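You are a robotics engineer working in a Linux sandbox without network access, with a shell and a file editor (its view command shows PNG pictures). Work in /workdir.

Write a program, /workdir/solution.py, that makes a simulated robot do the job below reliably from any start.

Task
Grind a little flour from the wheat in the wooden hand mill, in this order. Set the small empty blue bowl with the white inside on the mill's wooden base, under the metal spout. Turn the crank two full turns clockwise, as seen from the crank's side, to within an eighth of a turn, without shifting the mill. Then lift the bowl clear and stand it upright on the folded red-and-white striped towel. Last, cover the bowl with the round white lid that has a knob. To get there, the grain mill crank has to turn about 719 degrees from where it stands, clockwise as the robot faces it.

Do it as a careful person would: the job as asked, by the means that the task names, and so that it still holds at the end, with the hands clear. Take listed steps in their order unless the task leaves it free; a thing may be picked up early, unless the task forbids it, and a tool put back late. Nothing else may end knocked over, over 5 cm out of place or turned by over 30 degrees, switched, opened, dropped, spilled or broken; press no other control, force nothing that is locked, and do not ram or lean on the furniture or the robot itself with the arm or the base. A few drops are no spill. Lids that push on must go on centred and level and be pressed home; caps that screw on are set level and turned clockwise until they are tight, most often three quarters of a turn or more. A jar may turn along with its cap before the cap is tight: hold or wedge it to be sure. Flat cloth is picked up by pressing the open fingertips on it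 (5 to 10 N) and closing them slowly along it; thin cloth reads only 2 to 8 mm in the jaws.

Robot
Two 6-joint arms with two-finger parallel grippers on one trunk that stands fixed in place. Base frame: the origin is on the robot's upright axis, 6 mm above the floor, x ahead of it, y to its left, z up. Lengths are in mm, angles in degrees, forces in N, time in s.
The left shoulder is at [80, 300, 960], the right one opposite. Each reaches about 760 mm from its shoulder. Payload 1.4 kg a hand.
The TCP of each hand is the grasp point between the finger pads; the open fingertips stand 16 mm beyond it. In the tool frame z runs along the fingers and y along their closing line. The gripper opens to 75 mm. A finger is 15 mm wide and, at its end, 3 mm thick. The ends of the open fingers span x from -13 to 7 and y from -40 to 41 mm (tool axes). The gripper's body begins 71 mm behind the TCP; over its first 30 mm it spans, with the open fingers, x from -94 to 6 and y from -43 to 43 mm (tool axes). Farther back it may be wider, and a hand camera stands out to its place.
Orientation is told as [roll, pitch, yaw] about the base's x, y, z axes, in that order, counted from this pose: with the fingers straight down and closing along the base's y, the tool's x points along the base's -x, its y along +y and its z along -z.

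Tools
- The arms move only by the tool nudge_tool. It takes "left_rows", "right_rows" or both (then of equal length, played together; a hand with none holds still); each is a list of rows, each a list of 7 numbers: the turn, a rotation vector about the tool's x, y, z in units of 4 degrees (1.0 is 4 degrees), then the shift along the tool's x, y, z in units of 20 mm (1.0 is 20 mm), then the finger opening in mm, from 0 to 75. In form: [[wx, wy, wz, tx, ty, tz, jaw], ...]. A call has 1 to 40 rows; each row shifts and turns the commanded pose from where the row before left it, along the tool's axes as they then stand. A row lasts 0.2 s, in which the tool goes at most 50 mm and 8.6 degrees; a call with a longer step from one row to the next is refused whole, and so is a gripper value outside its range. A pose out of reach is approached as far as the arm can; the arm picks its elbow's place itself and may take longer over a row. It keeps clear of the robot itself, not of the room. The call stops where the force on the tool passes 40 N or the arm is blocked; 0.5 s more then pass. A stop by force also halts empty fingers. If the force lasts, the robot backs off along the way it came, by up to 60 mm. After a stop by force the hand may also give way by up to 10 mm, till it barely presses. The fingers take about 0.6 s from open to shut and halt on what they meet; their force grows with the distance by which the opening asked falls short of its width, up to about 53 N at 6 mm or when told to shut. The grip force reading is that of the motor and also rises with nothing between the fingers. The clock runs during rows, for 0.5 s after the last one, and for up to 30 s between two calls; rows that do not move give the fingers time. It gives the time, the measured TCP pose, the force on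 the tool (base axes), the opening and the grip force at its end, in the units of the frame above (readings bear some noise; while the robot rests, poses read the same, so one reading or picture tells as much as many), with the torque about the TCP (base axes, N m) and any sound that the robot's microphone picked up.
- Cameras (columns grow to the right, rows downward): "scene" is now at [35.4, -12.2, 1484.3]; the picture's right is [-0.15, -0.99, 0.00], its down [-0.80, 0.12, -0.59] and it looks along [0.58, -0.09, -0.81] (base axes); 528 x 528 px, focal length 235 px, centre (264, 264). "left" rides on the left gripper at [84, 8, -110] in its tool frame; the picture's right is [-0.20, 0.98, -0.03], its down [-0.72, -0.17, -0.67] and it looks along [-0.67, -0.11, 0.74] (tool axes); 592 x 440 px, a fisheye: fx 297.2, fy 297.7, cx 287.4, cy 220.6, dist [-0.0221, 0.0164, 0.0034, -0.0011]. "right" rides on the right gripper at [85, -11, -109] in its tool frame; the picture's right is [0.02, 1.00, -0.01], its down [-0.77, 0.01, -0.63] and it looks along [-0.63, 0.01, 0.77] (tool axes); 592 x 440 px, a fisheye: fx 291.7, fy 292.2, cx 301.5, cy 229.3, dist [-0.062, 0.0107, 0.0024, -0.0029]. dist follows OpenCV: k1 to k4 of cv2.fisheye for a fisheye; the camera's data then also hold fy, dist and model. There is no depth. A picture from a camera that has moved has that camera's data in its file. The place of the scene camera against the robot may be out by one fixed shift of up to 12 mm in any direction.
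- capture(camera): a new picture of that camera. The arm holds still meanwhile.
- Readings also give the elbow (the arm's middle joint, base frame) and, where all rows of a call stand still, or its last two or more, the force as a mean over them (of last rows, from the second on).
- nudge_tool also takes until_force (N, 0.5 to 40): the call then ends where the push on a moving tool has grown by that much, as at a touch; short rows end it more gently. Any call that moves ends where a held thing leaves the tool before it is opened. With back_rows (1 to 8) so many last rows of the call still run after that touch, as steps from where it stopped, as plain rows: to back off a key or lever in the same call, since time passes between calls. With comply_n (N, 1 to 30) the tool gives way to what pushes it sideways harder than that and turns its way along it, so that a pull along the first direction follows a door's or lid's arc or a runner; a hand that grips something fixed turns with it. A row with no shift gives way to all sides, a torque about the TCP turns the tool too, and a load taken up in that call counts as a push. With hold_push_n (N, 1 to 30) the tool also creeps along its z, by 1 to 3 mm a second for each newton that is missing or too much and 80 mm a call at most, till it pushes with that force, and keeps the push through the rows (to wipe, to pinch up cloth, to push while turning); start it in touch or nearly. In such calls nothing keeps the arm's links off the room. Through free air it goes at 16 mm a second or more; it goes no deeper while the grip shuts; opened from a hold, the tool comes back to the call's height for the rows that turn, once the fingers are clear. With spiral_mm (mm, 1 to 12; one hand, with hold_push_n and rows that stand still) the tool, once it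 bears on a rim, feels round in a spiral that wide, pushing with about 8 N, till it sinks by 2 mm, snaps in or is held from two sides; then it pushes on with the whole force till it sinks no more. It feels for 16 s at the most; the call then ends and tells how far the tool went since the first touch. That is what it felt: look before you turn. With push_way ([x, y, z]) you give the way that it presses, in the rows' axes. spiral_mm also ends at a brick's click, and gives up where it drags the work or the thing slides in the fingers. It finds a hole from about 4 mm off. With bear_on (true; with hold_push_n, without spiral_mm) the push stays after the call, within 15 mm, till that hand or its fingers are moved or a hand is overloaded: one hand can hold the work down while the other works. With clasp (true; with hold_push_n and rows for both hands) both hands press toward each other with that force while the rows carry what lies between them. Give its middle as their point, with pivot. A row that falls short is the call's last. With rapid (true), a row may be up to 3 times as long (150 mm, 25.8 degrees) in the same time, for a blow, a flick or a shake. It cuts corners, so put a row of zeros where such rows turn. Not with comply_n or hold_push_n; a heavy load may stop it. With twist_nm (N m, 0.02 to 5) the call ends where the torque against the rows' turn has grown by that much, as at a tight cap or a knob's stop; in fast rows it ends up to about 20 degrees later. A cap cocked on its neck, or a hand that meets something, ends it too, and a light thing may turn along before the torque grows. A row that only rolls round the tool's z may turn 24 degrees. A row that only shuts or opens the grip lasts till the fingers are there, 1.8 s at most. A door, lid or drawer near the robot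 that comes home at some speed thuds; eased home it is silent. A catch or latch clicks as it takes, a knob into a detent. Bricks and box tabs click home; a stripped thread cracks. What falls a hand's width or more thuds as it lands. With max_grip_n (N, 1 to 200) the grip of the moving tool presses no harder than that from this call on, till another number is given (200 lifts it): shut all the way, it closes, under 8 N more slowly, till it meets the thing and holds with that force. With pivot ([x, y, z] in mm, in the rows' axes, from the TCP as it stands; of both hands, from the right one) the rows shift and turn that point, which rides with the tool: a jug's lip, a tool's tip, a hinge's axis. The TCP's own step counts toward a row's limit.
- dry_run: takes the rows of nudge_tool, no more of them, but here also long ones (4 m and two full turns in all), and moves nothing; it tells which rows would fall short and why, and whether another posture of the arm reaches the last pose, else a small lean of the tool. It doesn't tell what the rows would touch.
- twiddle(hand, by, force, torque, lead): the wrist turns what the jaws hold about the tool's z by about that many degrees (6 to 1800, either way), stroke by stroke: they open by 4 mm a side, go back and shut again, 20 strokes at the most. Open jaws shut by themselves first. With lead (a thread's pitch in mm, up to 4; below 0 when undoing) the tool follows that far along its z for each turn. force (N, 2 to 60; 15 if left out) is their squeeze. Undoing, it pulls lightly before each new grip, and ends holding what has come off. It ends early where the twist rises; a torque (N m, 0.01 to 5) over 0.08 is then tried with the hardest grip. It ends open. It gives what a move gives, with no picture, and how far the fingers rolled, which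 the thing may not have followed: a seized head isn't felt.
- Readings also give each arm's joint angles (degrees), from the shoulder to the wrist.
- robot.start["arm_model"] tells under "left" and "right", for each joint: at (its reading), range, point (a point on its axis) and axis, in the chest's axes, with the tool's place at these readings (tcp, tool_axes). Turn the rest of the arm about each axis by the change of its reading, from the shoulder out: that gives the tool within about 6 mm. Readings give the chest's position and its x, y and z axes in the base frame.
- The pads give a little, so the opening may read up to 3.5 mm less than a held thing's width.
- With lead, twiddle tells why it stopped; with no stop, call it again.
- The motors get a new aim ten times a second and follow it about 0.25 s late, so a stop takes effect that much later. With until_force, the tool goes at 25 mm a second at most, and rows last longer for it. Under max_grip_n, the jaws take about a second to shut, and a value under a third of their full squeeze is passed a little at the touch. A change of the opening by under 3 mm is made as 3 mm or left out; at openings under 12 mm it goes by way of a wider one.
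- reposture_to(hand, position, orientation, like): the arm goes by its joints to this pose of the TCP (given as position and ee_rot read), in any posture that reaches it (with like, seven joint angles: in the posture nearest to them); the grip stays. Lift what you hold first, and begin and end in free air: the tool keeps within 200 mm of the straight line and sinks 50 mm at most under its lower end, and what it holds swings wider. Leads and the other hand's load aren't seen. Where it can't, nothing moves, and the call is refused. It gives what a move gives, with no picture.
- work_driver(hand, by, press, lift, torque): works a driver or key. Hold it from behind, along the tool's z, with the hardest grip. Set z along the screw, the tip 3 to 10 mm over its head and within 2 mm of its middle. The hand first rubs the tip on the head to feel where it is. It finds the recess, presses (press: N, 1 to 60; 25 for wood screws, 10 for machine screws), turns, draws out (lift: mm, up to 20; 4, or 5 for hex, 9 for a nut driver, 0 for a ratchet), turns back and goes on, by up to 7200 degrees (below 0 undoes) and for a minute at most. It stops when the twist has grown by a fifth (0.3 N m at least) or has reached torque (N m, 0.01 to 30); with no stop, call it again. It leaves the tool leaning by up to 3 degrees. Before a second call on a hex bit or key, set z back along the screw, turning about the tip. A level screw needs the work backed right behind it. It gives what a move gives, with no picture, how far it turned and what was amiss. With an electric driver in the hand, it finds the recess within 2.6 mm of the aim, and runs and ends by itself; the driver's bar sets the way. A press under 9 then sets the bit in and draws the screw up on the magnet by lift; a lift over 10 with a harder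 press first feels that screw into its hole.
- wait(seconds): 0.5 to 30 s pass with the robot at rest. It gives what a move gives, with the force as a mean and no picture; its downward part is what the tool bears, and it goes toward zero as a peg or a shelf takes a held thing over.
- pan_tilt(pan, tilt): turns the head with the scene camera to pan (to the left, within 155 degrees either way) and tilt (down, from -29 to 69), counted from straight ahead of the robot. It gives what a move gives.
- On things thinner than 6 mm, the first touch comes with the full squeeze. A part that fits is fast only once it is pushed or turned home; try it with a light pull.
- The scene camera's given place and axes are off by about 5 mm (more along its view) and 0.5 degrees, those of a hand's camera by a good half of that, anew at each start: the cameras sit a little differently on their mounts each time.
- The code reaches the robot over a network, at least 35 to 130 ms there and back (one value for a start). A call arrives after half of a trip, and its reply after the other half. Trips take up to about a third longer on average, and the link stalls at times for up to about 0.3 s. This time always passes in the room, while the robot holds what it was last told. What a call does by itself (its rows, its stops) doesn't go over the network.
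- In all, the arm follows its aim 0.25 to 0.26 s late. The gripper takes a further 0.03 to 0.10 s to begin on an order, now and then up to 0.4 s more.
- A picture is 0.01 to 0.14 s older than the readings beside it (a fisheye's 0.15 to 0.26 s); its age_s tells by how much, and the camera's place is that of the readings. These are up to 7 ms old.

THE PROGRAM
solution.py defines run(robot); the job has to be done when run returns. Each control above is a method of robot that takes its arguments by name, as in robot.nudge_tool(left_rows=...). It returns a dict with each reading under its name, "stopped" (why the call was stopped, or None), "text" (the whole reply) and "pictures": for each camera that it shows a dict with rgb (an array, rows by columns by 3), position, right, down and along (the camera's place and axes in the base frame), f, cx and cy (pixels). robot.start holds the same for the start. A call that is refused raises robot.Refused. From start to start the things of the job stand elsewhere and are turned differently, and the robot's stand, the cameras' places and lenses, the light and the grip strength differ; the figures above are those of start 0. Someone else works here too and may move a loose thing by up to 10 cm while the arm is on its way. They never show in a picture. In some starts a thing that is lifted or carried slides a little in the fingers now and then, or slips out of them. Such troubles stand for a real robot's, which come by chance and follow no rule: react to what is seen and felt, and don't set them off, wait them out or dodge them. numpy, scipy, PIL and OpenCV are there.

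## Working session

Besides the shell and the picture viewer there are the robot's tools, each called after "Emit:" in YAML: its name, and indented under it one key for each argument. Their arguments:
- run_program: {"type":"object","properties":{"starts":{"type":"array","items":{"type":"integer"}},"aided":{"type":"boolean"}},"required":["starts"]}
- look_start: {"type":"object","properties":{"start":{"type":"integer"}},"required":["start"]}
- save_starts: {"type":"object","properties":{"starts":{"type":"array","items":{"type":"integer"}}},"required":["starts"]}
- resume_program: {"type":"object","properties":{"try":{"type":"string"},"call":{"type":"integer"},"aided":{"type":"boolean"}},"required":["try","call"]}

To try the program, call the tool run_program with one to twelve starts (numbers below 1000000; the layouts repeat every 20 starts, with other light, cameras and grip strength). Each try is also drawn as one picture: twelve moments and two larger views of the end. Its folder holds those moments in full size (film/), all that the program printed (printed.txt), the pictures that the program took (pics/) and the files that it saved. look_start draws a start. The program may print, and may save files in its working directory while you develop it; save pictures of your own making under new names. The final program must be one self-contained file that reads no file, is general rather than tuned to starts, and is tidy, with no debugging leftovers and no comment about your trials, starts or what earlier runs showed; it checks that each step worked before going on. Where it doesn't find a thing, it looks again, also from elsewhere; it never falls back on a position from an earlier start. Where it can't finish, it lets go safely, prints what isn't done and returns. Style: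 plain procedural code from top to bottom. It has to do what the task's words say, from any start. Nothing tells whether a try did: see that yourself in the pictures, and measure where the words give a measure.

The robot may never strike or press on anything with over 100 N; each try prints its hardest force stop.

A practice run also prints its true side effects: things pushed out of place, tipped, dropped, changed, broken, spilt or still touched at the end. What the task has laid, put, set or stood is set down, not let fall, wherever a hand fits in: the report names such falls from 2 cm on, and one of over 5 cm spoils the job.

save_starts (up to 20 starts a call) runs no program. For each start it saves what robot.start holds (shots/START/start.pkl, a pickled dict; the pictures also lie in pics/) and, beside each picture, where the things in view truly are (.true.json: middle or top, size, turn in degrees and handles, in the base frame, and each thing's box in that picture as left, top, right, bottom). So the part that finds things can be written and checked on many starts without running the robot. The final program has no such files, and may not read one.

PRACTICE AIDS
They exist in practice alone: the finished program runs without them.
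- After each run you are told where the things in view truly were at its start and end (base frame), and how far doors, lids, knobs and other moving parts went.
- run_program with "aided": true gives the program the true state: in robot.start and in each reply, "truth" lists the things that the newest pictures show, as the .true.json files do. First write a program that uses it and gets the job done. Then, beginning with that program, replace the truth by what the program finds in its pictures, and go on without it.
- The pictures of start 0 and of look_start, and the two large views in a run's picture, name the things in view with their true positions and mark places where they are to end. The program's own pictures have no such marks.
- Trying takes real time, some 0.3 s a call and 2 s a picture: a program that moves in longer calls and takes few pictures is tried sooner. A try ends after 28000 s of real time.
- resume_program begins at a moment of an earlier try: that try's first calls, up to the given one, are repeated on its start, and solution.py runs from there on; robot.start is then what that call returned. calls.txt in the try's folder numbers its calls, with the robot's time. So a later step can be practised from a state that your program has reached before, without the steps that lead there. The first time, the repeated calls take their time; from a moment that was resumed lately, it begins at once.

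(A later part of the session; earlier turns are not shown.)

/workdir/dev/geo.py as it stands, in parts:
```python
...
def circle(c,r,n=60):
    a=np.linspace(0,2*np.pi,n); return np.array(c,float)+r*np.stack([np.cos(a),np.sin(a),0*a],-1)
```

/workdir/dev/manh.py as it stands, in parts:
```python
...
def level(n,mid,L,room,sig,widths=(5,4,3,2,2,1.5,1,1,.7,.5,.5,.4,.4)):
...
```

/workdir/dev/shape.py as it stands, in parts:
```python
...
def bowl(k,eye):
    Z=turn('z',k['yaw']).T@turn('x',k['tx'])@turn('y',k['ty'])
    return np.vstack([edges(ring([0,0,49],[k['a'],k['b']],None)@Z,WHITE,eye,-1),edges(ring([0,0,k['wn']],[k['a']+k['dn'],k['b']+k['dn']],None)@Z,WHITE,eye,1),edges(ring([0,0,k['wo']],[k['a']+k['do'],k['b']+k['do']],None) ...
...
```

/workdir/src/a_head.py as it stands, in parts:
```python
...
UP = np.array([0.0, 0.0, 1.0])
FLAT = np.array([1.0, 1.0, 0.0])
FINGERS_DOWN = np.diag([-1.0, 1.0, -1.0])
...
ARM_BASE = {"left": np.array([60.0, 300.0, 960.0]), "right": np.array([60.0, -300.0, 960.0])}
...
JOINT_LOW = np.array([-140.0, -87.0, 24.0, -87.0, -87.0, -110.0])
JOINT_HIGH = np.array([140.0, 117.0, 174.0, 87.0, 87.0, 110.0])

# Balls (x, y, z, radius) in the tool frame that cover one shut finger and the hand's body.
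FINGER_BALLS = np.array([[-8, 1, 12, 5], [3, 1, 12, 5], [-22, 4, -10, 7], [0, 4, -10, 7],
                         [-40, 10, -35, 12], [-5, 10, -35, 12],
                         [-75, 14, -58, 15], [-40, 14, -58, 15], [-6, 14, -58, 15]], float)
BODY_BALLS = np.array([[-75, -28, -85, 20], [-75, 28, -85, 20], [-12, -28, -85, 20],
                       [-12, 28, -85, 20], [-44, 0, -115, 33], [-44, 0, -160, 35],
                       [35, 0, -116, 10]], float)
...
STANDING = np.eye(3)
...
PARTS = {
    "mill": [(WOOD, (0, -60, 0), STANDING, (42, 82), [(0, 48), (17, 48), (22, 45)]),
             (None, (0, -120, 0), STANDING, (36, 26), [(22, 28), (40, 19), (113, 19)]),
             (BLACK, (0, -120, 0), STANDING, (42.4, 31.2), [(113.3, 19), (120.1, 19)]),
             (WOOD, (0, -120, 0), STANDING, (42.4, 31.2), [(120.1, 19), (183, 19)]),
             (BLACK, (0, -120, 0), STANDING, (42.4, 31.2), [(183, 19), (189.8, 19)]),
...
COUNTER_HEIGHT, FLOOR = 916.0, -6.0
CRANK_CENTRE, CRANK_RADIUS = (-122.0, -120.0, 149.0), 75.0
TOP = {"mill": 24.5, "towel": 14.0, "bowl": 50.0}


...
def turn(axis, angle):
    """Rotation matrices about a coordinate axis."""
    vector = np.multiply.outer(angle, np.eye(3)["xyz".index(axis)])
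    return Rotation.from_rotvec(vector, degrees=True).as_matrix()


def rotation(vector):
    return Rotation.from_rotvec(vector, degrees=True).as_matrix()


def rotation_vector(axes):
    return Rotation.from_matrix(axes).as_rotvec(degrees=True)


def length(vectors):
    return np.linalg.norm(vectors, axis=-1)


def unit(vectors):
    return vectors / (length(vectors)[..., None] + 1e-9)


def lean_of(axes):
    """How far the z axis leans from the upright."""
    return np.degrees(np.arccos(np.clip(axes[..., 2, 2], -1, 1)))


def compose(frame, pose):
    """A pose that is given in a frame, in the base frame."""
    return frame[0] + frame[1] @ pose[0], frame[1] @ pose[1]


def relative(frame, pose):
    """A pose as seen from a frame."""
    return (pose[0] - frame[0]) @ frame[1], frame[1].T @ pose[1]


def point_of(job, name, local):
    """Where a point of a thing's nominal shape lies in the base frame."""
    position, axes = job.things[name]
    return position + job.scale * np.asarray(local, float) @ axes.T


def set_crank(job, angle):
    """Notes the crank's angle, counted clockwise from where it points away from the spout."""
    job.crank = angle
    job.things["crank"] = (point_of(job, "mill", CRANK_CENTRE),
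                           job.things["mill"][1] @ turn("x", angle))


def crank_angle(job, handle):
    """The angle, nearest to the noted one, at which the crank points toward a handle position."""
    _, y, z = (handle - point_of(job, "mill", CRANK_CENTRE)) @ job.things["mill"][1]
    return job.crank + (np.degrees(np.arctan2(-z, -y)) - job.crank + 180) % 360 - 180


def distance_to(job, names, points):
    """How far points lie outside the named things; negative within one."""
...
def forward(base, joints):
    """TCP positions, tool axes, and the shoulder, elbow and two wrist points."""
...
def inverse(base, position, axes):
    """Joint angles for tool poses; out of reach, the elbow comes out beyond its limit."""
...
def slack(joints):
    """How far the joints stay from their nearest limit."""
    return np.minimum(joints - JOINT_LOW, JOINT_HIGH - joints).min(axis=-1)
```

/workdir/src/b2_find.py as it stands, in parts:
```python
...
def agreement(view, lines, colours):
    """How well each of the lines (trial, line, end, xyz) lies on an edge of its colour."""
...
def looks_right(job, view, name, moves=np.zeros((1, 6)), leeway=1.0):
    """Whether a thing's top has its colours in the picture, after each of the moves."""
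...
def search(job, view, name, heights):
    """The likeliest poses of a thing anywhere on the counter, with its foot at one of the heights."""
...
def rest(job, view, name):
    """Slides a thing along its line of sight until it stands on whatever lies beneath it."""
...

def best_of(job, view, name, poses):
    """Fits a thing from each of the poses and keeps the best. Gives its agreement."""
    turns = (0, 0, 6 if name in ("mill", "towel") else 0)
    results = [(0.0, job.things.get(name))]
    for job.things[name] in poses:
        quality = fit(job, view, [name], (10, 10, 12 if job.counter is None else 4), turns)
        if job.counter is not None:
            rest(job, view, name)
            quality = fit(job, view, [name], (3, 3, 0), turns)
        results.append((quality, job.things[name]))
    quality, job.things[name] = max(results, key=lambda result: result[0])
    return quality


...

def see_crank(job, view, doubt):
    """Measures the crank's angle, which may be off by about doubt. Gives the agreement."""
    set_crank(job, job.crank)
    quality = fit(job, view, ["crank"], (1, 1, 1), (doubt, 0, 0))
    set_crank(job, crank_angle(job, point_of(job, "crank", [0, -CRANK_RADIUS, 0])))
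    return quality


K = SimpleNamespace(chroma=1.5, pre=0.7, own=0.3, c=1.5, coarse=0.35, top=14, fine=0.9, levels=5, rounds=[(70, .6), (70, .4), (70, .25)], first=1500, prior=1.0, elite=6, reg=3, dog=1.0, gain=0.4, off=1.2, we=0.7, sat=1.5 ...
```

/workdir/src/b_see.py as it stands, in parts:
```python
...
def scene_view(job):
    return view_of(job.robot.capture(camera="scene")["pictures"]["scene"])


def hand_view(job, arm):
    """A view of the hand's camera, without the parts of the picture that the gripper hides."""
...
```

View /workdir/runs/007_start0/film.png

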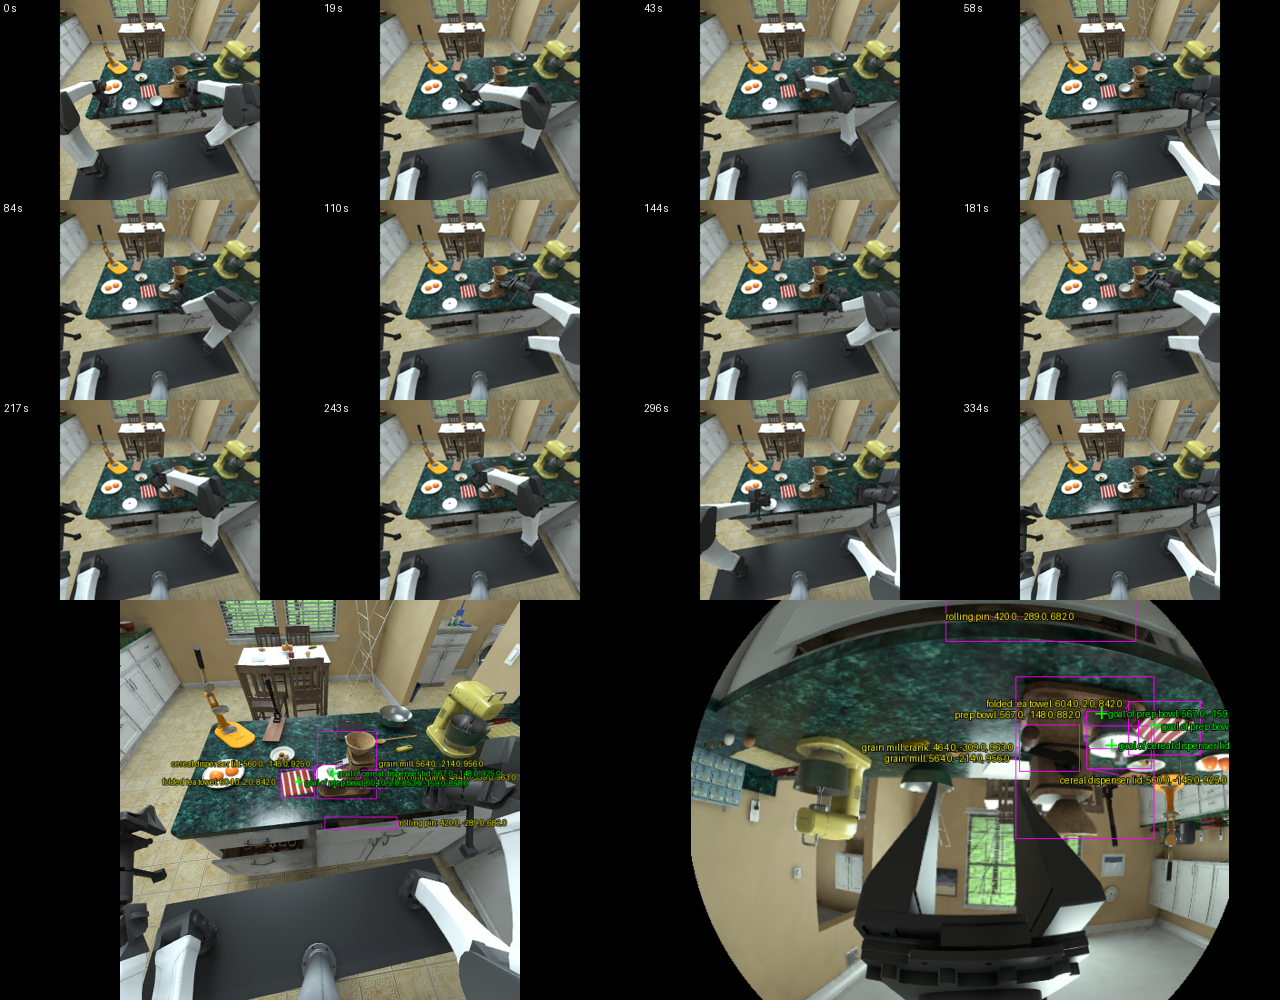

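```bash
cd /workdir && head -50 runs/008_start12/calls.txt | cut -c1-220; cat dev/geo.py dev/offplan.py dev/tile.py
```

```text
1 2.2 s nudge_tool
2 4.2 s nudge_tool
3 6.5 s nudge_tool
4 8.9 s nudge_tool
5 8.9 s capture
6 10.1 s nudge_tool
7 10.2 s capture
8 18.4 s nudge_tool
9 19.5 s wait
10 19.5 s capture
11 20.8 s nudge_tool
12 22.5 s nudge_tool
13 23.3 s nudge_tool
14 24.0 s nudge_tool
15 26.4 s nudge_tool
16 27.7 s nudge_tool
17 30.5 s nudge_tool
18 31.5 s wait
19 31.6 s capture
20 33.4 s nudge_tool
21 34.4 s nudge_tool
22 35.1 s nudge_tool
23 36.7 s nudge_tool
24 37.6 s nudge_tool
25 38.6 s nudge_tool
26 39.5 s nudge_tool
27 40.3 s nudge_tool
28 41.6 s nudge_tool
29 43.4 s nudge_tool
30 44.4 s wait
31 44.4 s capture
32 52.2 s nudge_tool
33 52.3 s capture
34 60.2 s nudge_tool
35 61.2 s wait
36 61.3 s capture
37 65.9 s nudge_tool
38 67.5 s nudge_tool
39 68.5 s wait
40 68.5 s capture
41 69.3 s nudge_tool
42 70.1 s nudge_tool
43 73.8 s nudge_tool
44 78.2 s nudge_tool
45 79.7 s nudge_tool
46 83.3 s nudge_tool
47 84.3 s wait
48 84.4 s capture
49 85.2 s nudge_tool
50 85.9 s nudge_tool
import numpy as np, cv2, json
from scipy.spatial.transform import Rotation as Rot
def load(path):
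    p=json.load(open(path.replace('.png','.json'))); p['rgb']=cv2.imread(path)[:,:,::-1].copy()
    for k in('position','right','down','along'):p[k]=np.array(p[k],float)
    return p
def axes(p):
    u,_,v=np.linalg.svd(np.array([p['right'],p['down'],p['along']],float).T); return u@v
def proj_cam(p,c):
    if p.get('model')=='fisheye':
        r=np.hypot(c[...,0],c[...,1])+1e-9; th=np.arctan2(r,c[...,2]); k=p['dist']; t2=np.minimum(th,1.5)**2
        s=th*(1+t2*(k[0]+t2*(k[1]+t2*(k[2]+t2*k[3]))))/r
    else: s=1/np.maximum(c[...,2],1e-6)
    return np.stack([p['cx']+p['f']*s*c[...,0],p['cy']+p.get('fy',p['f'])*s*c[...,1]],-1)
def project(p,X): return proj_cam(p,(np.asarray(X,float)-p['position'])@axes(p))
def ray_cam(p,uv):
    uv=np.asarray(uv,float); x=(uv[...,0]-p['cx'])/p['f']; y=(uv[...,1]-p['cy'])/p.get('fy',p['f'])
    if p.get('model')=='fisheye':
        d=np.hypot(x,y)+1e-9; th=d.copy(); k=p['dist']
        for _ in range(12):
            t2=th**2; th=d/(1+t2*(k[0]+t2*(k[1]+t2*(k[2]+t2*k[3]))))
        return np.stack([x/d*np.sin(th),y/d*np.sin(th),np.cos(th)],-1)
    v=np.stack([x,y,np.ones_like(x)],-1); return v/np.linalg.norm(v,axis=-1,keepdims=True)
def ray(p,uv): return ray_cam(p,uv)@axes(p).T
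def on_plane(p,uv,z):
    d=ray(p,uv); return p['position']+d*((z-p['position'][2])/d[...,2])[...,None]
def truth(i):
    d={}
    for c in ('left','right','scene'):
        d.update({x['name']:x for x in json.load(open(f'/workdir/shots/{i%20}/pics/000_{c}.true.json'))['things']})
    return d
def circle(c,r,n=60):
    a=np.linspace(0,2*np.pi,n); return np.array(c,float)+r*np.stack([np.cos(a),np.sin(a),0*a],-1)
import sys,pickle,time; sys.path.insert(0,'dev')
from geo import truth
exec(''.join(open(f'src/{n}.py').read() for n in('a_head','c_move','d_steps')))
for i in (2,3,6,7,11,12,14,17,19):
    s=pickle.load(open(f'shots/{i}/start.pkl','rb')); T=truth(i)
    job=SimpleNamespace(reply=s,skew={h:np.eye(3) for h in ARM_BASE},load={h:np.zeros((0,4)) for h in ARM_BASE},crank=0.)
    job.lens={h:(s['pictures'][h]['position']-tool_pose(job,h)[0])@tool_pose(job,h)[1] for h in ARM_BASE}
    z=job.counter=T['prep bowl']['foot_top_z'][0]; job.scale=T['cereal dispenser lid']['size'][0]/133.5
    c=T['grain mill crank']; F=turn('z',np.degrees(np.arctan2(c['axis'][1],c['axis'][0])))
    job.things={k:(np.array([*T[n]['centre'][:2],z]),np.eye(3)) for k,n in(('bowl','prep bowl'),('lid','cereal dispenser lid'),('towel','folded tea towel'))}
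    job.things['mill']=(c['pivot']-F@[-66,-120,149]*job.scale,F)
    print(i,end=' '); job.towel_spot=np.zeros(2)
    for name,sup in(('bowl','mill'),('bowl','towel'),('lid','bowl')):
        if sup=='towel': choose_towel_spot(job); print(job.towel_spot.round(),end=' ')
        place,hover=place_on(job,sup); cost,hand,g=plan_transfer(job,name,place,hover)
        pose=reach_for(job,hand,name,g,place,hover,TIPS)[1]; pk=reach_for(job,hand,name,g,job.things[name],65*UP)[1]
        print(sup,round(cost,1),hand,'tilt',int(180-lean_of(g[1])),'tip',int(lean_of(pose[1]@g[1].T)+.5),[(int(inverse(hand,*p)[0,2]),int(clearance(job,hand,inverse(hand,*p),OPENING[name],[name])[0])) for p in(pk,pose)],end=' | ')
        job.things[name]=place
    print()
import sys,cv2,numpy as np
out=sys.argv[1]; cols=int(sys.argv[2]); sc=float(sys.argv[3])
ims=[cv2.imread(f) if ("scene" in f or "film" in f or "/pics/" not in f) else cv2.imread(f)[::-1,::-1] for f in sys.argv[4:]]
H=max(i.shape[0] for i in ims);W=max(i.shape[1] for i in ims)
T=[]
for i,f in zip(ims,sys.argv[4:]):
    c=np.zeros((H,W,3),np.uint8);c[:i.shape[0],:i.shape[1]]=i
    c=cv2.resize(c,None,fx=sc,fy=sc,interpolation=cv2.INTER_CUBIC if sc>1 else cv2.INTER_AREA)
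    cv2.putText(c,f.replace('runs/','').replace('/pics','')[-34:],(3,12),0,0.4,(0,255,255),1);T.append(c)
while len(T)%cols:T.append(T[0]*0)
cv2.imwrite(out,np.vstack([np.hstack(T[i:i+cols]) for i in range(0,len(T),cols)]))
```

```bash
cd /workdir && cp -r src src_mid && cat > src/c_move.py <<'EOF'
# ---------------------------------------------------------------- where the arms are

def read_pose(job, arm):
    """The pose of a hand as its motors read it."""
    axes = Rotation.from_euler("xyz", job.reply[arm.name + "_ee_rot"], degrees=True).as_matrix()
    return np.array(job.reply[arm.name + "_position"], float), axes @ FINGERS_DOWN


def posture(job, arm):
    """An arm's joint angles, corrected by what its camera has shown."""
    return inverse(ARM_BASE[arm.name], *read_pose(job, arm))[0] + arm.bias


def tool_pose(job, arm):
    positions, axes, _ = forward(arm.base, posture(job, arm))
    return positions[0], axes[0]


def load_pose(job, arm):
    return compose(tool_pose(job, arm), relative(arm.grasp, (np.zeros(3), STANDING)))


def calibrate(job, arm, position, axes):
    """Changes an arm's model as little as it takes to put the tool where it is seen to be."""
    steps = np.vstack([np.zeros(9), np.diag(MODEL_DOUBT) / 100])
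    for _ in range(3):
        positions, frames, _ = forward(arm.base + steps[:, :3], posture(job, arm) + steps[:, 3:])
        misses = np.hstack([position - positions, rotation_vector(axes @ frames.mT)])
        change = misses[0] @ np.linalg.pinv(misses[0] - misses) @ steps
        arm.base, arm.bias = arm.base + change[:3], arm.bias + change[3:]
    arm.seen_at.append(position)


def look(job, arm, target):
    """Corrects an arm's model and its grasp by its camera. False unless it sees target and load."""
    view, tool = hand_view(job, arm), tool_pose(job, arm)
    if arm.load:
        job.things[arm.load] = load_pose(job, arm)
        if fit(job, view, [arm.load], (4, 4, 4), (5, 5, 5), tool) < 0.3:
            return False
        arm.grasp = relative(job.things[arm.load], tool)
    known, angle = job.things, job.crank
    names = [target] + [name for name in known if name not in (target, arm.load)]
    doubt = min(4 + length(tool[0] - arm.seen_at[-1]) / 25, 16), max(3 / len(arm.seen_at), 1)
    results = []
    for widening in (1, 1.4, 2):
        job.things, job.crank = dict(known), angle
        overall = fit(job, view, names, *widening * np.outer(doubt, np.ones(3)), tool)
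        own = see_crank(job, view, 4) if target == "crank" else fit(job, view, [target], (2, 2, 2))
        results.append((min(overall, 1.5 * own), job.crank, relative(job.things[target], tool)))
        if results[-1][0] > 0.55:
            break
    quality, seen_angle, seen_tool = max(results, key=lambda result: result[0])
    job.things = known
    set_crank(job, seen_angle if quality > K.seen else angle)
    if quality > K.seen:
        calibrate(job, arm, *compose(known[target], seen_tool))
    return quality > K.seen


# ---------------------------------------------------------------- keeping clear

def arm_balls(job, arm, joints, jaw):
    """Centres (posture, ball, xyz) and radii of balls that cover the arm, hand and load."""
    position, axes, (shoulder, elbow, wrist, hand_root) = forward(arm.base, joints)
    finger = FINGER_BALLS + [0, jaw / 2, 0, 0]
    balls = [*finger, *finger * [1, -1, 1, 1], *BODY_BALLS, [*arm.lens, 17]]
    if arm.load and jaw == 0:
        around = turn("z", np.arange(0, 360, 30))[:, :, 0]
        for (height, radius), way in product(PARTS[arm.load][0][-1], around):
            point = job.scale * (radius * way + height * UP)
            balls.append([*(point - arm.grasp[0]) @ arm.grasp[1], 0])
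    balls = np.array(balls)
    motor = hand_root - 60 * (axes @ turn("z", -np.atleast_2d(joints)[:, 5]))[:, :, 0]
    links = [(shoulder + 2 * elbow) / 3, elbow, (2 * elbow + wrist) / 3, (elbow + 2 * wrist) / 3,
             wrist, motor]
    centres = np.hstack([position[:, None] + balls[:, :3] @ axes.mT, np.stack(links, axis=1)])
    return centres, np.append(balls[:, 3], [42.0] * len(links))


def clearance(job, arm, joints, jaw, leave_out):
    """For each posture, the least gap to the counter, the things on it and the other hand."""
    centres, radii = arm_balls(job, arm, joints, jaw)
    position, axes = tool_pose(job, job.arms[arm is job.arms[0]])
    gaps = [centres[..., 2] - job.counter, length(centres - position + axes @ [25, 0, 75]) - 105,
            distance_to(job, job.things.keys() - {leave_out}, centres)]
    return (np.min(gaps, axis=0) - radii).min(axis=1)


def awkwardness(job, arm, positions, axes, name):
    """A cost for each tool pose at a thing; 1000 or more where it is out of reach or collides."""
    joints = inverse(arm.base, positions, axes)
    room = slack(joints - arm.bias)
    gap = clearance(job, arm, joints, OPENING[name], name)
    return (1000.0 * ((room < 0) | (gap < 0)) + 0.02 * np.maximum(25 - room, 0) ** 2
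            + 0.08 * np.maximum(14 - gap, 0) ** 2 + (joints[:, 4:] ** 2).sum(axis=1) / 1500)


# ---------------------------------------------------------------- moving

def play(job, arm, path, **options):
    """Sends an arm through postures, one to a row. False if it stopped on the way."""
    positions, axes, _ = forward(ARM_BASE[arm.name], np.vstack([posture(job, arm), path]) - arm.bias)
    turns = rotation_vector(axes[:-1].mT @ axes[1:])
    shifts = np.einsum("nji,nj->ni", axes[:-1], np.diff(positions, axis=0))
    rows = np.column_stack([turns / 4, shifts / 20, np.full(len(turns), arm.jaw)]).round(5).tolist()
    for first in range(0, len(rows), 40):
        options[arm.name + "_rows"] = rows[first:first + 40]
        try:
            job.reply = job.robot.nudge_tool(**options)
            trouble = job.reply["stopped"]
        except job.robot.Refused as refusal:
            trouble = refusal
        if trouble:
            print(f"The {arm.name} arm stopped: {trouble}")
            return False
    return True


def glide(job, arm, position, axes, step=10):
    """Moves a hand along a straight line, by at most step in a row."""
    start, start_axes = tool_pose(job, arm)
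    swing = rotation_vector(start_axes.T @ axes)
    count = int(max(length(position - start) / step, length(swing) / 6)) + 1
    part = np.arange(1, count + 1)[:, None] / count
    return play(job, arm, inverse(arm.base, start + part * (position - start),
                                  start_axes @ rotation(part * swing)))


def shift(job, arm, way, step=10):
    position, axes = tool_pose(job, arm)
    return glide(job, arm, position + way, axes, step)


def trim(job, arm, position, within, times=2):
    """Makes up for the way by which friction leaves the hand short of a position."""
    for _ in range(times):
        short = position - tool_pose(job, arm)[0]
        if length(short) > within and not shift(job, arm, unit(short) * min(length(short), 15)):
            return False
    return length(position - tool_pose(job, arm)[0]) < within + 10


def set_jaw(job, arm, opening, force=200):
    """Opens or shuts the fingers where the hand stands."""
    arm.jaw = opening
    play(job, arm, [posture(job, arm)] * 3, max_grip_n=force)


def joint_path(arm, corners):
    """Postures, one to a row, along straight lines in joint space."""
    path = []
    for start, end in zip(corners[:-1], corners[1:]):
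        positions, axes, _ = forward(arm.base, np.linspace(start, end, 9))
        way = 8 * length(np.diff(positions, axis=0)).max()
        swing = 8 * length(rotation_vector(axes[:-1].mT @ axes[1:])).max()
        count = int(max(way / 22, swing / 6, np.abs(end - start).max() / 6)) + 1
        path.append(np.linspace(start, end, count + 1)[1:])
    return np.vstack(path)


def travel(job, arm, end):
    """Takes an arm to a posture by a way that keeps clear, and keeps its load level."""
    limits = JOINT_LOW + arm.bias, JOINT_HIGH + arm.bias
    start, end = ends = np.vstack([posture(job, arm), np.clip(end, *limits)])
    end_positions, end_axes, _ = forward(arm.base, ends)
    margin = 24 if arm.load else 50
    at_ends = clearance(job, arm, ends, arm.jaw, arm.load) - 2
    ways = []
    for attempt in range(150):
        corners = [start, end]
        if attempt:
            parts = job.random.uniform([[0], [0.5]], [[0.5], [1]])
            via, via_axes, _ = forward(arm.base, start + parts * (end - start))
            inward = unit((arm.base - via) * FLAT)
            lift, draw, side = job.random.uniform(0, 15 + attempt, (3, 2, 1))
            via += lift * UP + draw * inward + (side - side.mean()) * np.cross(UP, inward)
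            corners[1:1] = np.clip(inverse(arm.base, via, via_axes), *limits)
        path = joint_path(arm, corners)
        positions, axes, _ = forward(arm.base, path)
        needed = (at_ends + 0.15 * length(positions[:, None] - end_positions)).min(axis=1)
        gaps = clearance(job, arm, path, arm.jaw, arm.load)
        lack = max(*np.minimum(needed, margin) - gaps, 0)
        if arm.load:
            lean = lean_of(axes @ end_axes[0].T)
            lack += max(lean.max() - lean[-1] - 8, 0)
        ways.append((len(path) + 4 * lack, path))
        if lack == 0:
            break
    return play(job, arm, min(ways, key=lambda way: way[0])[1])


def raise_hands(job):
    """Lifts both hands from beside the counter to above its height, close to the robot."""
    for arm in job.arms:
        position, axes = tool_pose(job, arm)
        glide(job, arm, arm.base + 215 * unit((position - arm.base) * FLAT) + 75 * UP, axes, 25)


def park(job, arm, sights, rank):
    """Folds an arm up where it hides little of the given points from the scene camera."""
    postures = np.array([[swing, *fold, 0, 0] for swing in range(-45, 46, 15)
                         for fold in ((-45, 120, 60), (-60, 135, 25), (-68, 150, 0))], float)
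    centres, radii = arm_balls(job, arm, postures, 75)
    offsets = centres - job.eye
    angles = np.arccos(np.clip(unit(offsets) @ unit(sights - job.eye).T, -1, 1))
    free = np.degrees(angles.min(axis=2) - radii / length(offsets)).min(axis=1)
    outward = np.sign(arm.base[1]) * postures[:, 0]
    merit = (np.minimum(free, 16) - 0.03 * np.abs(outward - 15)
             - np.maximum(50 - clearance(job, arm, postures, 75, None), 0))
    chosen = postures[np.argsort(-merit)[rank]]
    if np.abs(chosen - posture(job, arm)).max() > 8:
        travel(job, arm, chosen)


EOF
cat > src/d_steps.py <<'EOF'
# ---------------------------------------------------------------- planning grasps

def stand_off(job, axes, back, aside, up):
    """A way back from where the tool points, out from under the spout, and up."""
    return up * UP + aside * job.things["mill"][1][:, 1] - back * unit(axes[..., 2] * FLAT)


def grasps(job, name):
    """Tool poses in a thing's own frame that hold it, each with a cost."""
    found = []
    for tilt in range(25, 74, 4):
        axes = turn("y", -tilt) @ FINGERS_DOWN
        cost = ((tilt - 46) / 12) ** 2
        if name == "lid":
            found.append((cost, (job.scale * KNOB_HEIGHT * UP - axes @ KNOB_IN_HAND, axes)))
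            continue
        for side in (1, -1):
            wall = np.array([0, side * BOWL_WALL, TOP["bowl"]]) * job.scale - 10 * UP
            found.append((cost, (wall, turn("x", -side * BOWL_FLARE) @ axes)))
    return found


def reach_for(job, arm, name, grasp, foot, support, near=None):
    """The best (cost, tool pose) that has a round thing's foot at a point, with the given grasp.

    The thing may be turned about its own axis. If it is to be set on a support, it may also be
    tipped a little where the reach demands it. 'near' favours an orientation of the tool.
    """
    spin, tip = np.transpose(list(product(range(0, 360, 4), range(0, 16 if support else 1, 3))))
    heading = np.degrees(np.arctan2(grasp[1][1, 2], grasp[1][0, 2]))
    frames = turn("z", spin) @ turn("y", -tip) @ turn("z", -heading)
    positions, axes = foot + frames @ grasp[0], frames @ grasp[1]
    cost = np.full(len(spin), 3000.0)
    able = slack(inverse(arm.base, positions, axes) - arm.bias) > 0
    if able.any():
        ways = [stand_off(job, axes[able], *way) for way in [(0, 0, 0), *STAND_OFFS[support]]]
        cost[able] = 0.3 * tip[able] + 0.05 * tip[able] ** 2 + np.max(
            [awkwardness(job, arm, positions[able] + way, axes[able], name)
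             for way in [*ways, RETREAT]], axis=0)
    if near is not None:
        cost += 0.25 * length(rotation_vector(near.T @ axes))
    best = np.argmin(cost)
    return cost[best], (positions[best], axes[best])


def place_on(job, support):
    """The point of a support on which a load's foot is to stand."""
    return point_of(job, support, [*job.spots[support], TOP[support]])


def plan_transfer(job, name, foot, support):
    """The (cost, arm, grasp) that best suits both picking a thing up and setting it down."""
    plans = []
    for arm, (cost, grasp) in product(job.arms, grasps(job, name)):
        cost += reach_for(job, arm, name, grasp, job.things[name][0], None)[0]
        if not plans or cost < min(plan[0] for plan in plans):
            plans.append((cost + reach_for(job, arm, name, grasp, foot, support)[0], arm, grasp))
    return min(plans, key=lambda plan: plan[0])


def choose_towel_spot(job):
    """Picks the spot nearest to the towel's middle that both bowl and lid can be brought to."""
    middle, axes = job.things["towel"]
    ways = [(unit((arm.base - middle) * FLAT) @ axes)[:2] for arm in job.arms]
    spots = [np.zeros(2)] + [far * way for far in (14, 28) for way in [*ways, unit(sum(ways))]]
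    costs = []
    for spot in spots:
        foot = point_of(job, "towel", [*spot, TOP["towel"]])
        rim = foot + job.scale * TOP["bowl"] * UP
        costs.append(length(spot) ** 2 / 100 + plan_transfer(job, "bowl", foot, "towel")[0]
                     + plan_transfer(job, "lid", rim, "bowl")[0])
        if costs[0] < 5:
            break
    job.spots["towel"] = spots[np.argmin(costs)]


# ---------------------------------------------------------------- picking up and setting down

def holds(job, arm, name):
    low, high = GRIP_WIDTH[name]
    return low < job.reply[arm.name + "_width"] < high


def approach(job, arm, name, support=None):
    """Nears a thing, or brings it near its support, looking again and again.

    Gives the tool pose at which to grip it or let it go; None if something is amiss.
    """
    axes = None
    for stage in range(5):
        foot = place_on(job, support) if support else job.things[name][0]
        cost, (position, axes) = reach_for(job, arm, name, arm.grasp, foot, support, axes)
        if cost >= 2000:
            return None
        hover = position + stand_off(job, axes, *STAND_OFFS[support][stage > 0])
        if stage == 4 or stage > 1 and length(hover - tool_pose(job, arm)[0]) < 9:
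            return position, axes
        if not travel(job, arm, inverse(arm.base, hover, axes)):
            return None
        trim(job, arm, hover, 4 if stage else 10, 1)
        if not look(job, arm, support or name):
            return None


def grip(job, arm, name, position, axes):
    """Comes down on a thing and shuts the fingers on it."""
    above = position + 32 * UP
    if not (glide(job, arm, above, axes) and trim(job, arm, above, 4, 1)
            and glide(job, arm, position, axes, 8) and trim(job, arm, position, 2.5)):
        return False
    set_jaw(job, arm, 0, SQUEEZE[name])
    return holds(job, arm, name)


def lower(job, arm, position, axes):
    """Lowers a load that should rest with the tool at about this pose, until it does rest."""
    glide(job, arm, position + 12 * UP, axes, 6)
    trim(job, arm, position + 12 * UP, 2.5)
    pressed = 0
    for _ in range(12):
        short = position - tool_pose(job, arm)[0]
        down = 4 if pressed else max(-short[2], 4)
        if not shift(job, arm, short * FLAT / 2 - down * UP, 4):
            return
        height = (tool_pose(job, arm)[0] - position)[2]
        sunk = -short[2] - height
        pressed += down - sunk
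        if sunk < 1.5 and pressed > 5 + np.clip(2 * height, 0, 16):
            break
    shift(job, arm, max(pressed - 2, 0) * UP)


def transfer(job, name, support):
    """Picks a thing up and sets it on a support, or else back where it stood."""
    _, arm, arm.grasp = plan_transfer(job, name, place_on(job, support), support)
    arm.jaw = OPENING[name]
    origin = approach(job, arm, name)
    if origin is None:
        return
    if grip(job, arm, name, *origin):
        arm.load, model = name, (arm.base, arm.bias)
        lifted = origin[0] + 22 * UP
        goal = (shift(job, arm, 22 * UP, 6) and trim(job, arm, lifted, 5) and holds(job, arm, name)
                and approach(job, arm, name, support))
        if not goal:
            job.reply = job.robot.wait(seconds=1)
        if not goal and holds(job, arm, name):
            goal, (arm.base, arm.bias) = origin, model
            travel(job, arm, inverse(arm.base, lifted, origin[1]))
        if holds(job, arm, name):
            lower(job, arm, *goal)
        job.things[name] = load_pose(job, arm)[0], STANDING
    arm.load = None
    set_jaw(job, arm, OPENING[name])
    clear = tool_pose(job, arm)[0] + RETREAT
    shift(job, arm, RETREAT)
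    trim(job, arm, clear, 12)


def survey(job):
    """Folds the arms away and finds all the things with the scene camera."""
    for attempt, glance in enumerate((0, 15, -15, 0)):
        if attempt:
            job.reply = job.robot.pan_tilt(pan=job.pan + glance, tilt=job.tilt)
        sights = [position for position, _ in job.things.values()]
        if len(sights) < len(PARTS):
            sights += list(turn("z", job.pan + np.arange(-20, 31, 10)) @ [680, 0, job.counter])
        for arm in sorted(job.arms, key=lambda arm: -length(tool_pose(job, arm)[0] - arm.base)):
            park(job, arm, np.array(sights), 2 * attempt)
        if find_all(job, scene_view(job)):
            return True
    return False


def stands_on(job, name, support):
    x, y, _ = relative(job.things[support], job.things[name])[0] / job.scale
    return np.hypot(x, y) < LEEWAY[support]


def put(job, name, support):
    """Sets a thing on a support until the scene camera shows it standing there."""
    for _ in range(5):
        if stands_on(job, name, support):
            break
        if support == "towel":
            choose_towel_spot(job)
        transfer(job, name, support)
        if not survey(job):
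            return False
    return stands_on(job, name, support)


# ---------------------------------------------------------------- grinding

def stroke_poses(job, style, start, end):
    """Tool poses that hold the crank's handle and roll with it from one angle to another."""
    tilt, roll = style
    angles = np.linspace(start, end, int(abs(end - start) / 5) + 2)
    frames = job.things["mill"][1] @ turn("x", angles)
    axes = frames @ turn("x", roll - (start + end) / 2) @ turn("y", -tilt) @ FINGERS_DOWN
    handles = job.things["crank"][0] - CRANK_RADIUS * job.scale * frames[:, :, 1]
    return handles - axes @ HANDLE_IN_HAND, axes


def plan_crank(job):
    """The (cost, arm, style) that best suits strokes all round the crank's circle."""
    back = -70 * job.things["mill"][1][:, 0]
    plans = []
    for arm, style in product(job.arms, product(range(45, 81, 5), range(-30, 31, 15))):
        strokes = [stroke_poses(job, style, start, start + 90)
                   for start in job.crank + np.arange(0, 360, 90)]
        strokes += [(positions[[0, -1]] + back, axes[[0, -1]]) for positions, axes in strokes[::3]]
        cost = awkwardness(job, arm, *map(np.concatenate, zip(*strokes)), "crank").max()
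        plans.append((cost + ((style[0] - 62) / 10) ** 2, arm, style))
    return min(plans, key=lambda plan: plan[0])


def stroke(job, arm, style, end):
    """Grips the crank's handle, turns it on to an angle and lets go."""
    positions, axes = stroke_poses(job, style, job.crank, end)
    if not glide(job, arm, positions[0], axes[0], 12):
        return False
    look(job, arm, "crank")
    positions, axes = stroke_poses(job, style, job.crank, end)
    if not trim(job, arm, positions[0], 2.5):
        return False
    set_jaw(job, arm, 0, SQUEEZE["crank"])
    path = inverse(arm.base, positions, axes)
    turned = False
    if holds(job, arm, "crank"):
        turned = play(job, arm, path[1:] - path[0] + posture(job, arm)) and holds(job, arm, "crank")
        position, axes = tool_pose(job, arm)
        set_crank(job, crank_angle(job, position + axes @ HANDLE_IN_HAND))
    set_jaw(job, arm, OPENING["crank"])
    return turned


def work_crank(job, goal):
    """Turns the crank toward an angle in strokes of about a quarter of a turn."""
    _, arm, style = plan_crank(job)
    arm.jaw = OPENING["crank"]
    axle = job.things["mill"][1][:, 0]
    ends = np.linspace(job.crank, goal, int(abs(goal - job.crank) / 95) + 2)[1:]
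    for back in (115, 65):
        positions, axes = stroke_poses(job, style, job.crank, ends[0])
        if not (travel(job, arm, inverse(arm.base, positions[0] - back * axle, axes[0]))
                and look(job, arm, "crank")):
            return
    for end in ends:
        if not stroke(job, arm, style, end):
            break
    shift(job, arm, -70 * axle)


def grind(job):
    """Turns the crank twice round, until the scene camera shows it where it began."""
    goal = job.crank + 720
    for _ in range(5):
        if not put(job, "bowl", "mill"):
            return False
        work_crank(job, goal)
        if not survey(job):
            return False
        if abs(job.crank - goal) < 25:
            return True
    return False


# ---------------------------------------------------------------- the job

def run(robot):
    pan, tilt = robot.start["head pan, tilt"]
    pictures = robot.start["pictures"]
    job = SimpleNamespace(
        robot=robot, reply=robot.start, random=np.random.default_rng(0), pan=pan, tilt=tilt,
        eye=np.array(pictures["scene"]["position"]), things={}, crank=0.0, scale=1.0,
        counter=FLOOR + COUNTER_HEIGHT, spots={"mill": (0, 3), "bowl": (0, 0)},
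        arms=[SimpleNamespace(name=name, base=base, bias=np.zeros(6), seen_at=[base], jaw=75.0,
                              load=None, grasp=None) for name, base in ARM_BASE.items()])
    for arm in job.arms:
        position, axes = read_pose(job, arm)
        arm.lens = (pictures[arm.name]["position"] - position) @ axes

    raise_hands(job)
    if not survey(job):
        print("Not done: nothing was begun, as not all of mill, bowl, towel and lid were found.")
    elif not put(job, "bowl", "mill"):
        print("Not done: setting the bowl under the spout, and all that follows it.")
    elif not grind(job):
        print("Not done: the two turns of the crank, standing the bowl on the towel, covering it.")
    elif not put(job, "bowl", "towel"):
        print("Not done: standing the bowl on the towel, and covering it.")
    elif not put(job, "lid", "bowl"):
        print("Not done: covering the bowl.")
    else:
        print("The flour is ground, and the bowl stands covered on the towel.")
EOF
python - <<'EOF'
import re
s=open('src/a_head.py').read()
s=s.replace('''JOINT_HIGH = np.array([140.0, 117.0, 174.0, 87.0, 87.0, 110.0])
''','''JOINT_HIGH = np.array([140.0, 117.0, 174.0, 87.0, 87.0, 110.0])
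MODEL_DOUBT = [8, 8, 8, 1, 1, 1, 2, 2, 2]  # of an arm's base (x, y, z) and of its joint readings
''')
s=s.replace('''TOP = {"mill": 24.5, "towel": 14.0, "bowl": 50.0}
''','''BOWL_WALL, BOWL_FLARE, KNOB_HEIGHT = 53.0, 13.0, 35.0

# The supports: how high a load stands on each, and how far from its middle it may stand.
TOP = {"mill": 24.5, "towel": 14.0, "bowl": 50.0}
LEEWAY = {"mill": 18.0, "towel": 40.0, "bowl": 10.0}

# The grips: opening beforehand, force, the widths that tell of a hold, and places in the tool frame.
OPENING = {"bowl": 42.0, "lid": 66.0, "crank": 64.0}
SQUEEZE = {"bowl": 35.0, "lid": 35.0, "crank": 12.0}
GRIP_WIDTH = {"bowl": (1.2, 14.0), "lid": (18.0, 40.0), "crank": (17.0, 37.0)}
KNOB_IN_HAND, HANDLE_IN_HAND = np.array([-4.0, 0.0, 2.0]), np.array([-8.0, 0.0, -2.0])
RETREAT = 60 * UP

# Where the hand stops to look, from afar and from near by, as (back, aside, up): on its way
# to grip a thing (None), or to set it on a support.
STAND_OFFS = {None: [(60, 0, 95), (15, 0, 50)], "mill": [(40, 50, 28), (0, 10, 20)],
              "towel": [(60, 0, 35), (0, 0, 22)], "bowl": [(20, 0, 60), (0, 0, 26)]}
''')
open('src/a_head.py','w').write(s)
s=open('src/b2_find.py').read()
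i=s.index('def best_of'); j=s.index('def see_crank')
s=s[:i]+'''def best_of(job, view, name, poses, searched=True):
    """Fits a thing from each of the poses and keeps the best. Gives its agreement."""
    measured = "crank" in job.things
    turns = (0, 0, 6 if name in ("mill", "towel") else 0)
    results = [(0.0, job.things.get(name))]
    for job.things[name] in poses:
        quality = fit(job, view, [name], (10, 10, 4 if measured else 12), turns)
        if measured:
            rest(job, view, name)
            quality = fit(job, view, [name], (3, 3, 0), turns)
        if not searched or looks_right(job, view, name)[0]:
            results.append((quality, job.things[name]))
    quality, job.things[name] = max(results, key=lambda result: result[0])
    return quality


def find(job, view, name):
    """Finds a thing in a scene picture, where it is expected or else anywhere."""
    enough = 0.5 if name == "mill" else 0.8
    known = dict(job.things)
    heights = job.counter + np.array([0, 60] if name == "lid" else [0])
    if name in known and best_of(job, view, name, [known[name]], searched=False) > enough:
        return True
    if best_of(job, view, name, search(job, view, name, heights)) > enough:
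        return True
    job.things = known
    return False


def measure_workplace(job, view):
    """Finds the mill at first sight, and by its apparent size the scale and the counter's height."""
    above_floor = view.eye[2] - FLOOR
    heights = view.eye[2] + COUNTER_HEIGHT - above_floor / np.linspace(0.92, 1.08, 6)
    if best_of(job, view, "mill", search(job, view, "mill", heights)) < 0.5:
        job.things = {}
        return False
    position, axes = job.things["mill"]
    job.scale = above_floor / (COUNTER_HEIGHT + view.eye[2] - position[2])
    job.things["mill"] = view.eye + job.scale * (position - view.eye), axes
    job.counter = job.things["mill"][0][2]
    return True


'''+s[j:]
i=s.index('K = SimpleNamespace')
s=s[:i]+'''def find_all(job, view):
    """Finds the things in a scene picture. A bowl that the lid hides keeps its noted place."""
    if not (find(job, view, "mill") if job.things else measure_workplace(job, view)):
        return False
    angle = job.crank
    for doubt in (10, 90, 90):
        if see_crank(job, view, doubt) > 0.35:
            break
        set_crank(job, angle)
    hidden = all(name in job.things for name in ("bowl", "lid")) and length(
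        (job.things["lid"][0] - job.things["bowl"][0]) * FLAT) < 45
    if hidden and find(job, view, "lid") and job.things["lid"][0][2] > job.counter + 40:
        return True
    return all([find(job, view, name) for name in ("bowl", "lid", "towel")])


'''+s[i:].replace('sat=1.5)','sat=1.5, seen=0.33)')+'\n\n'
open('src/b2_find.py','w').write(s)
EOF
cat > dev/stub.py <<'EOF'


import pickle, time, io, contextlib, copy
NAMES={'bowl':'prep bowl','lid':'cereal dispenser lid','towel':'folded tea towel','mill':'grain mill'}
LOG=[]; TR={}; LAST={}; FITS=[]; CALLS=[]
np.set_printoptions(precision=1,suppress=True,linewidth=200)
def true_foot(job,name):
    t=TR.get(NAMES.get(name))
    if t is None: return np.full(3,np.nan)
    if name=='mill': return t['centre']-turn('z',t['yaw']-180)@[0,-60,131]*t['size'][2]/262
    if name=='towel': return np.array([*t['centre'][:2],true_foot(job,'mill')[2]])
    return t['centre']-UP*t['size'][2]/2
def snap(job):
    d={k:v for k,v in vars(job).items() if k not in('robot','random')}
    d['reply']={k:v for k,v in job.reply.items() if k not in('pictures','truth','text')}
    return copy.deepcopy(d)
_fit=fit
def fit(job,view,names,*a,**k):
    q=_fit(job,view,names,*a,**k); FITS.append(f"{'all' if len(names)>1 else names[0]} {q:.2f}"); return q
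_look=look
def look(job,arm,target,*a):
    before=snap(job); FITS.clear(); t=time.process_time(); b=copy.deepcopy(arm)
    ok=_look(job,arm,target,*a); before['reply']=snap(job)['reply']
    LOG.append(dict(kind='look',job=before,after=snap(job),arm=arm.name,target=target,picture=LAST['picture'],truth=dict(TR),ok=ok,call=len(CALLS)))
    p0,a0=tool_pose(job,b); p1,a1=tool_pose(job,arm); extra=''
    if arm.load:
        lp=load_pose(job,arm); h={'bowl':25,'lid':22}[arm.load]*job.scale
        est=lp[0]+h*(lp[1][:,2]-UP)-job.things[target][0]
        extra=f" | rel err {est-(true_foot(job,arm.load)-true_foot(job,target))} lean {lean_of(lp[1]):.0f}/{TR.get(NAMES[arm.load],{}).get('tilt')}"
    print(f" [{len(LOG)-1}@{len(CALLS)}] look {arm.name} {target} {ok} {', '.join(FITS)} d {p1-p0} r {rotation_vector(a1@a0.T)}"+(f" crank {before['crank']:.0f}>{job.crank:.0f}/{TR.get('grain mill crank',{}).get('now')}" if target=='crank' else '')+extra,f'{time.process_time()-t:.1f}s')
    return ok
_find_all=find_all
def find_all(job,view):
    before=snap(job); FITS.clear(); t=time.process_time(); ok=_find_all(job,view)
    LOG.append(dict(kind='scene',job=before,after=snap(job),picture=LAST['picture'],truth=dict(TR),ok=ok,call=len(CALLS)))
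    best={}
    for f in FITS: best[f.split()[0]]=max(best.get(f.split()[0],0),float(f.split()[1]))
    print(f"[{len(LOG)-1}@{len(CALLS)}] scene {ok} s {job.scale:.3f} crank {job.crank:.0f}/{TR.get('grain mill crank',{}).get('now')} {best.get('crank')}",*[f"{n} {best.get(n)} {(job.things[n][0]-np.nan_to_num(true_foot(job,n))).round()}" for n in NAMES if n in job.things],len(FITS),f'{time.process_time()-t:.1f}s')
    return ok
_plan_transfer=plan_transfer
def plan_transfer(job,name,foot,support):
    r=_plan_transfer(job,name,foot,support); LAST['plan']=f"{name}>{support} {r[1].name} cost {r[0]:.1f} tilt {180-lean_of(r[2][1]):.0f} side {r[2][0][1]:.0f} spot {np.array(job.spots.get(support,0))}"; return r
_approach=approach
def approach(job,arm,name,support=None):
    if not support: print(LAST['plan'])
    r=_approach(job,arm,name,support)
    print(' approach',None if r is None else (inverse(arm.base,*r)[0]-arm.bias).round(),'' if r is None else f'tip {lean_of(r[1]@arm.grasp[1].T):.0f}','bias',arm.base-ARM_BASE[arm.name],arm.bias); return r
_grip=grip
def grip(job,arm,name,position,axes):
    ok=_grip(job,arm,name,position,axes); p,a=tool_pose(job,arm); print(f' @{len(CALLS)} grip',ok,job.reply[arm.name+'_width'],p-position,rotation_vector(a@axes.T)); return ok
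_lower=lower
def lower(job,arm,position,axes):
    n=len(CALLS); r=_lower(job,arm,position,axes)
    print(f' @{len(CALLS)} lower',*[(tool_pose(SimpleNamespace(reply=c[2]),arm)[0]-position).round() for c in CALLS[n:]],rotation_vector(tool_pose(job,arm)[1]@axes.T)); return r
_plan_crank=plan_crank
def plan_crank(job):
    r=_plan_crank(job); print('crank',r[1].name,round(r[0],1),r[2]); return r
_stroke=stroke
def stroke(job,arm,style,end):
    ok=_stroke(job,arm,style,end); c=CALLS[-2][2]
    print(f'   stroke {ok} {end:.0f} felt {job.crank:.0f} w',CALLS[-3][2].get(arm.name+'_width'),c.get(arm.name+'_width'),'F',c.get(arm.name+'_wrist_force'),'mill',true_foot(job,'mill')[:2]); return ok
_run=run
def run(robot):
    TR.update({t['name']:t for t in robot.start.get('truth',[])})
    class Spy:
        start=robot.start; Refused=robot.Refused
        def __getattr__(s,name):
            def call(**k):
                r=getattr(robot,name)(**k)
                CALLS.append((name,copy.deepcopy(k),{a:b for a,b in r.items() if a not in('pictures','truth')}))
                if 'heard' in r['text'].lower() or 'sound' in r['text'].lower(): print('  SOUND @',len(CALLS),[l for l in r['text'].splitlines() if 'heard' in l.lower() or 'sound' in l.lower()])
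                if name=='capture':
                    TR.update({t['name']:t for t in r.get('truth',[])}); LAST['picture']=r['pictures'][k['camera']]
                return r
            return call
    buf=io.StringIO()
    try:
        with contextlib.redirect_stdout(buf): _run(Spy())
    finally:
        pickle.dump((LOG,CALLS),open('log.pkl','wb')); open('trace.txt','w').write(buf.getvalue())
        print(buf.getvalue().splitlines()[-1][:200],len(CALLS),'calls',round(time.process_time()),'s cpu')
EOF
cat > dev/build.sh <<'EOF'
cd /workdir; cat src/a_head.py src/b_see.py src/b2_find.py src/c_move.py src/d_steps.py > solution.py
[ "$1" = final ] || cat dev/stub.py >> solution.py
python -m py_compile solution.py && wc solution.py
EOF
sh dev/build.sh; python -c "
import pickle; s=pickle.load(open('shots/0/start.pkl','rb')); print(s.keys()); print(s['arm_model']['left'])"
```

```text
 1095  6479 52723 solution.py
dict_keys(['stopped', 'text', 't', 'left_position', 'left_ee_rot', 'left_wrist_force', 'left_wrist_torque', 'left_width', 'left_gripper_force', 'left_joint angles', 'left_elbow', 'right_position', 'right_ee_rot', 'right_wrist_force', 'right_wrist_torque', 'right_width', 'right_gripper_force', 'right_joint angles', 'right_elbow', 'chest position', 'chest axes', 'head pan, tilt', 'pictures', 'arm_model'])
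{'at': [0.08, 26.65, 0.0, 93.41, 59.85, 89.67, -0.33], 'range': [[-148.0, 173.0], [-88.0, 118.0], [0.0, 0.0], [2.0, 175.0], [-88.0, 88.0], [2.0, 178.0], [-118.0, 118.0]], 'point': [[60.0, 300.0, -40.9], [80.0, 299.9, 0.0], [80.0, 299.9, 0.0], [198.4, 299.8, 236.0], [440.5, 299.4, 165.2], [480.1, 299.4, 91.2], [440.7, 299.3, 55.9]], 'axis': [[0.0, 0.0, -1.0], [0.0014, 1.0, 0.0], [0.0, 0.0, 0.0], [0.0014, 1.0, 0.0], [0.0014, 1.0, 0.0], [1.0, -0.0014, 0.0016], [-0.0016, 0.0057, 1.0]], 'slides': [False, False, False, False, False, False, False], 'tcp': [396.9, 298.8, -75.2], 'tool_axes': [[-1.0, 0.0071, -0.0016], [0.0071, 1.0, -0.0057], [0.0016, -0.0057, -1.0]]}
```

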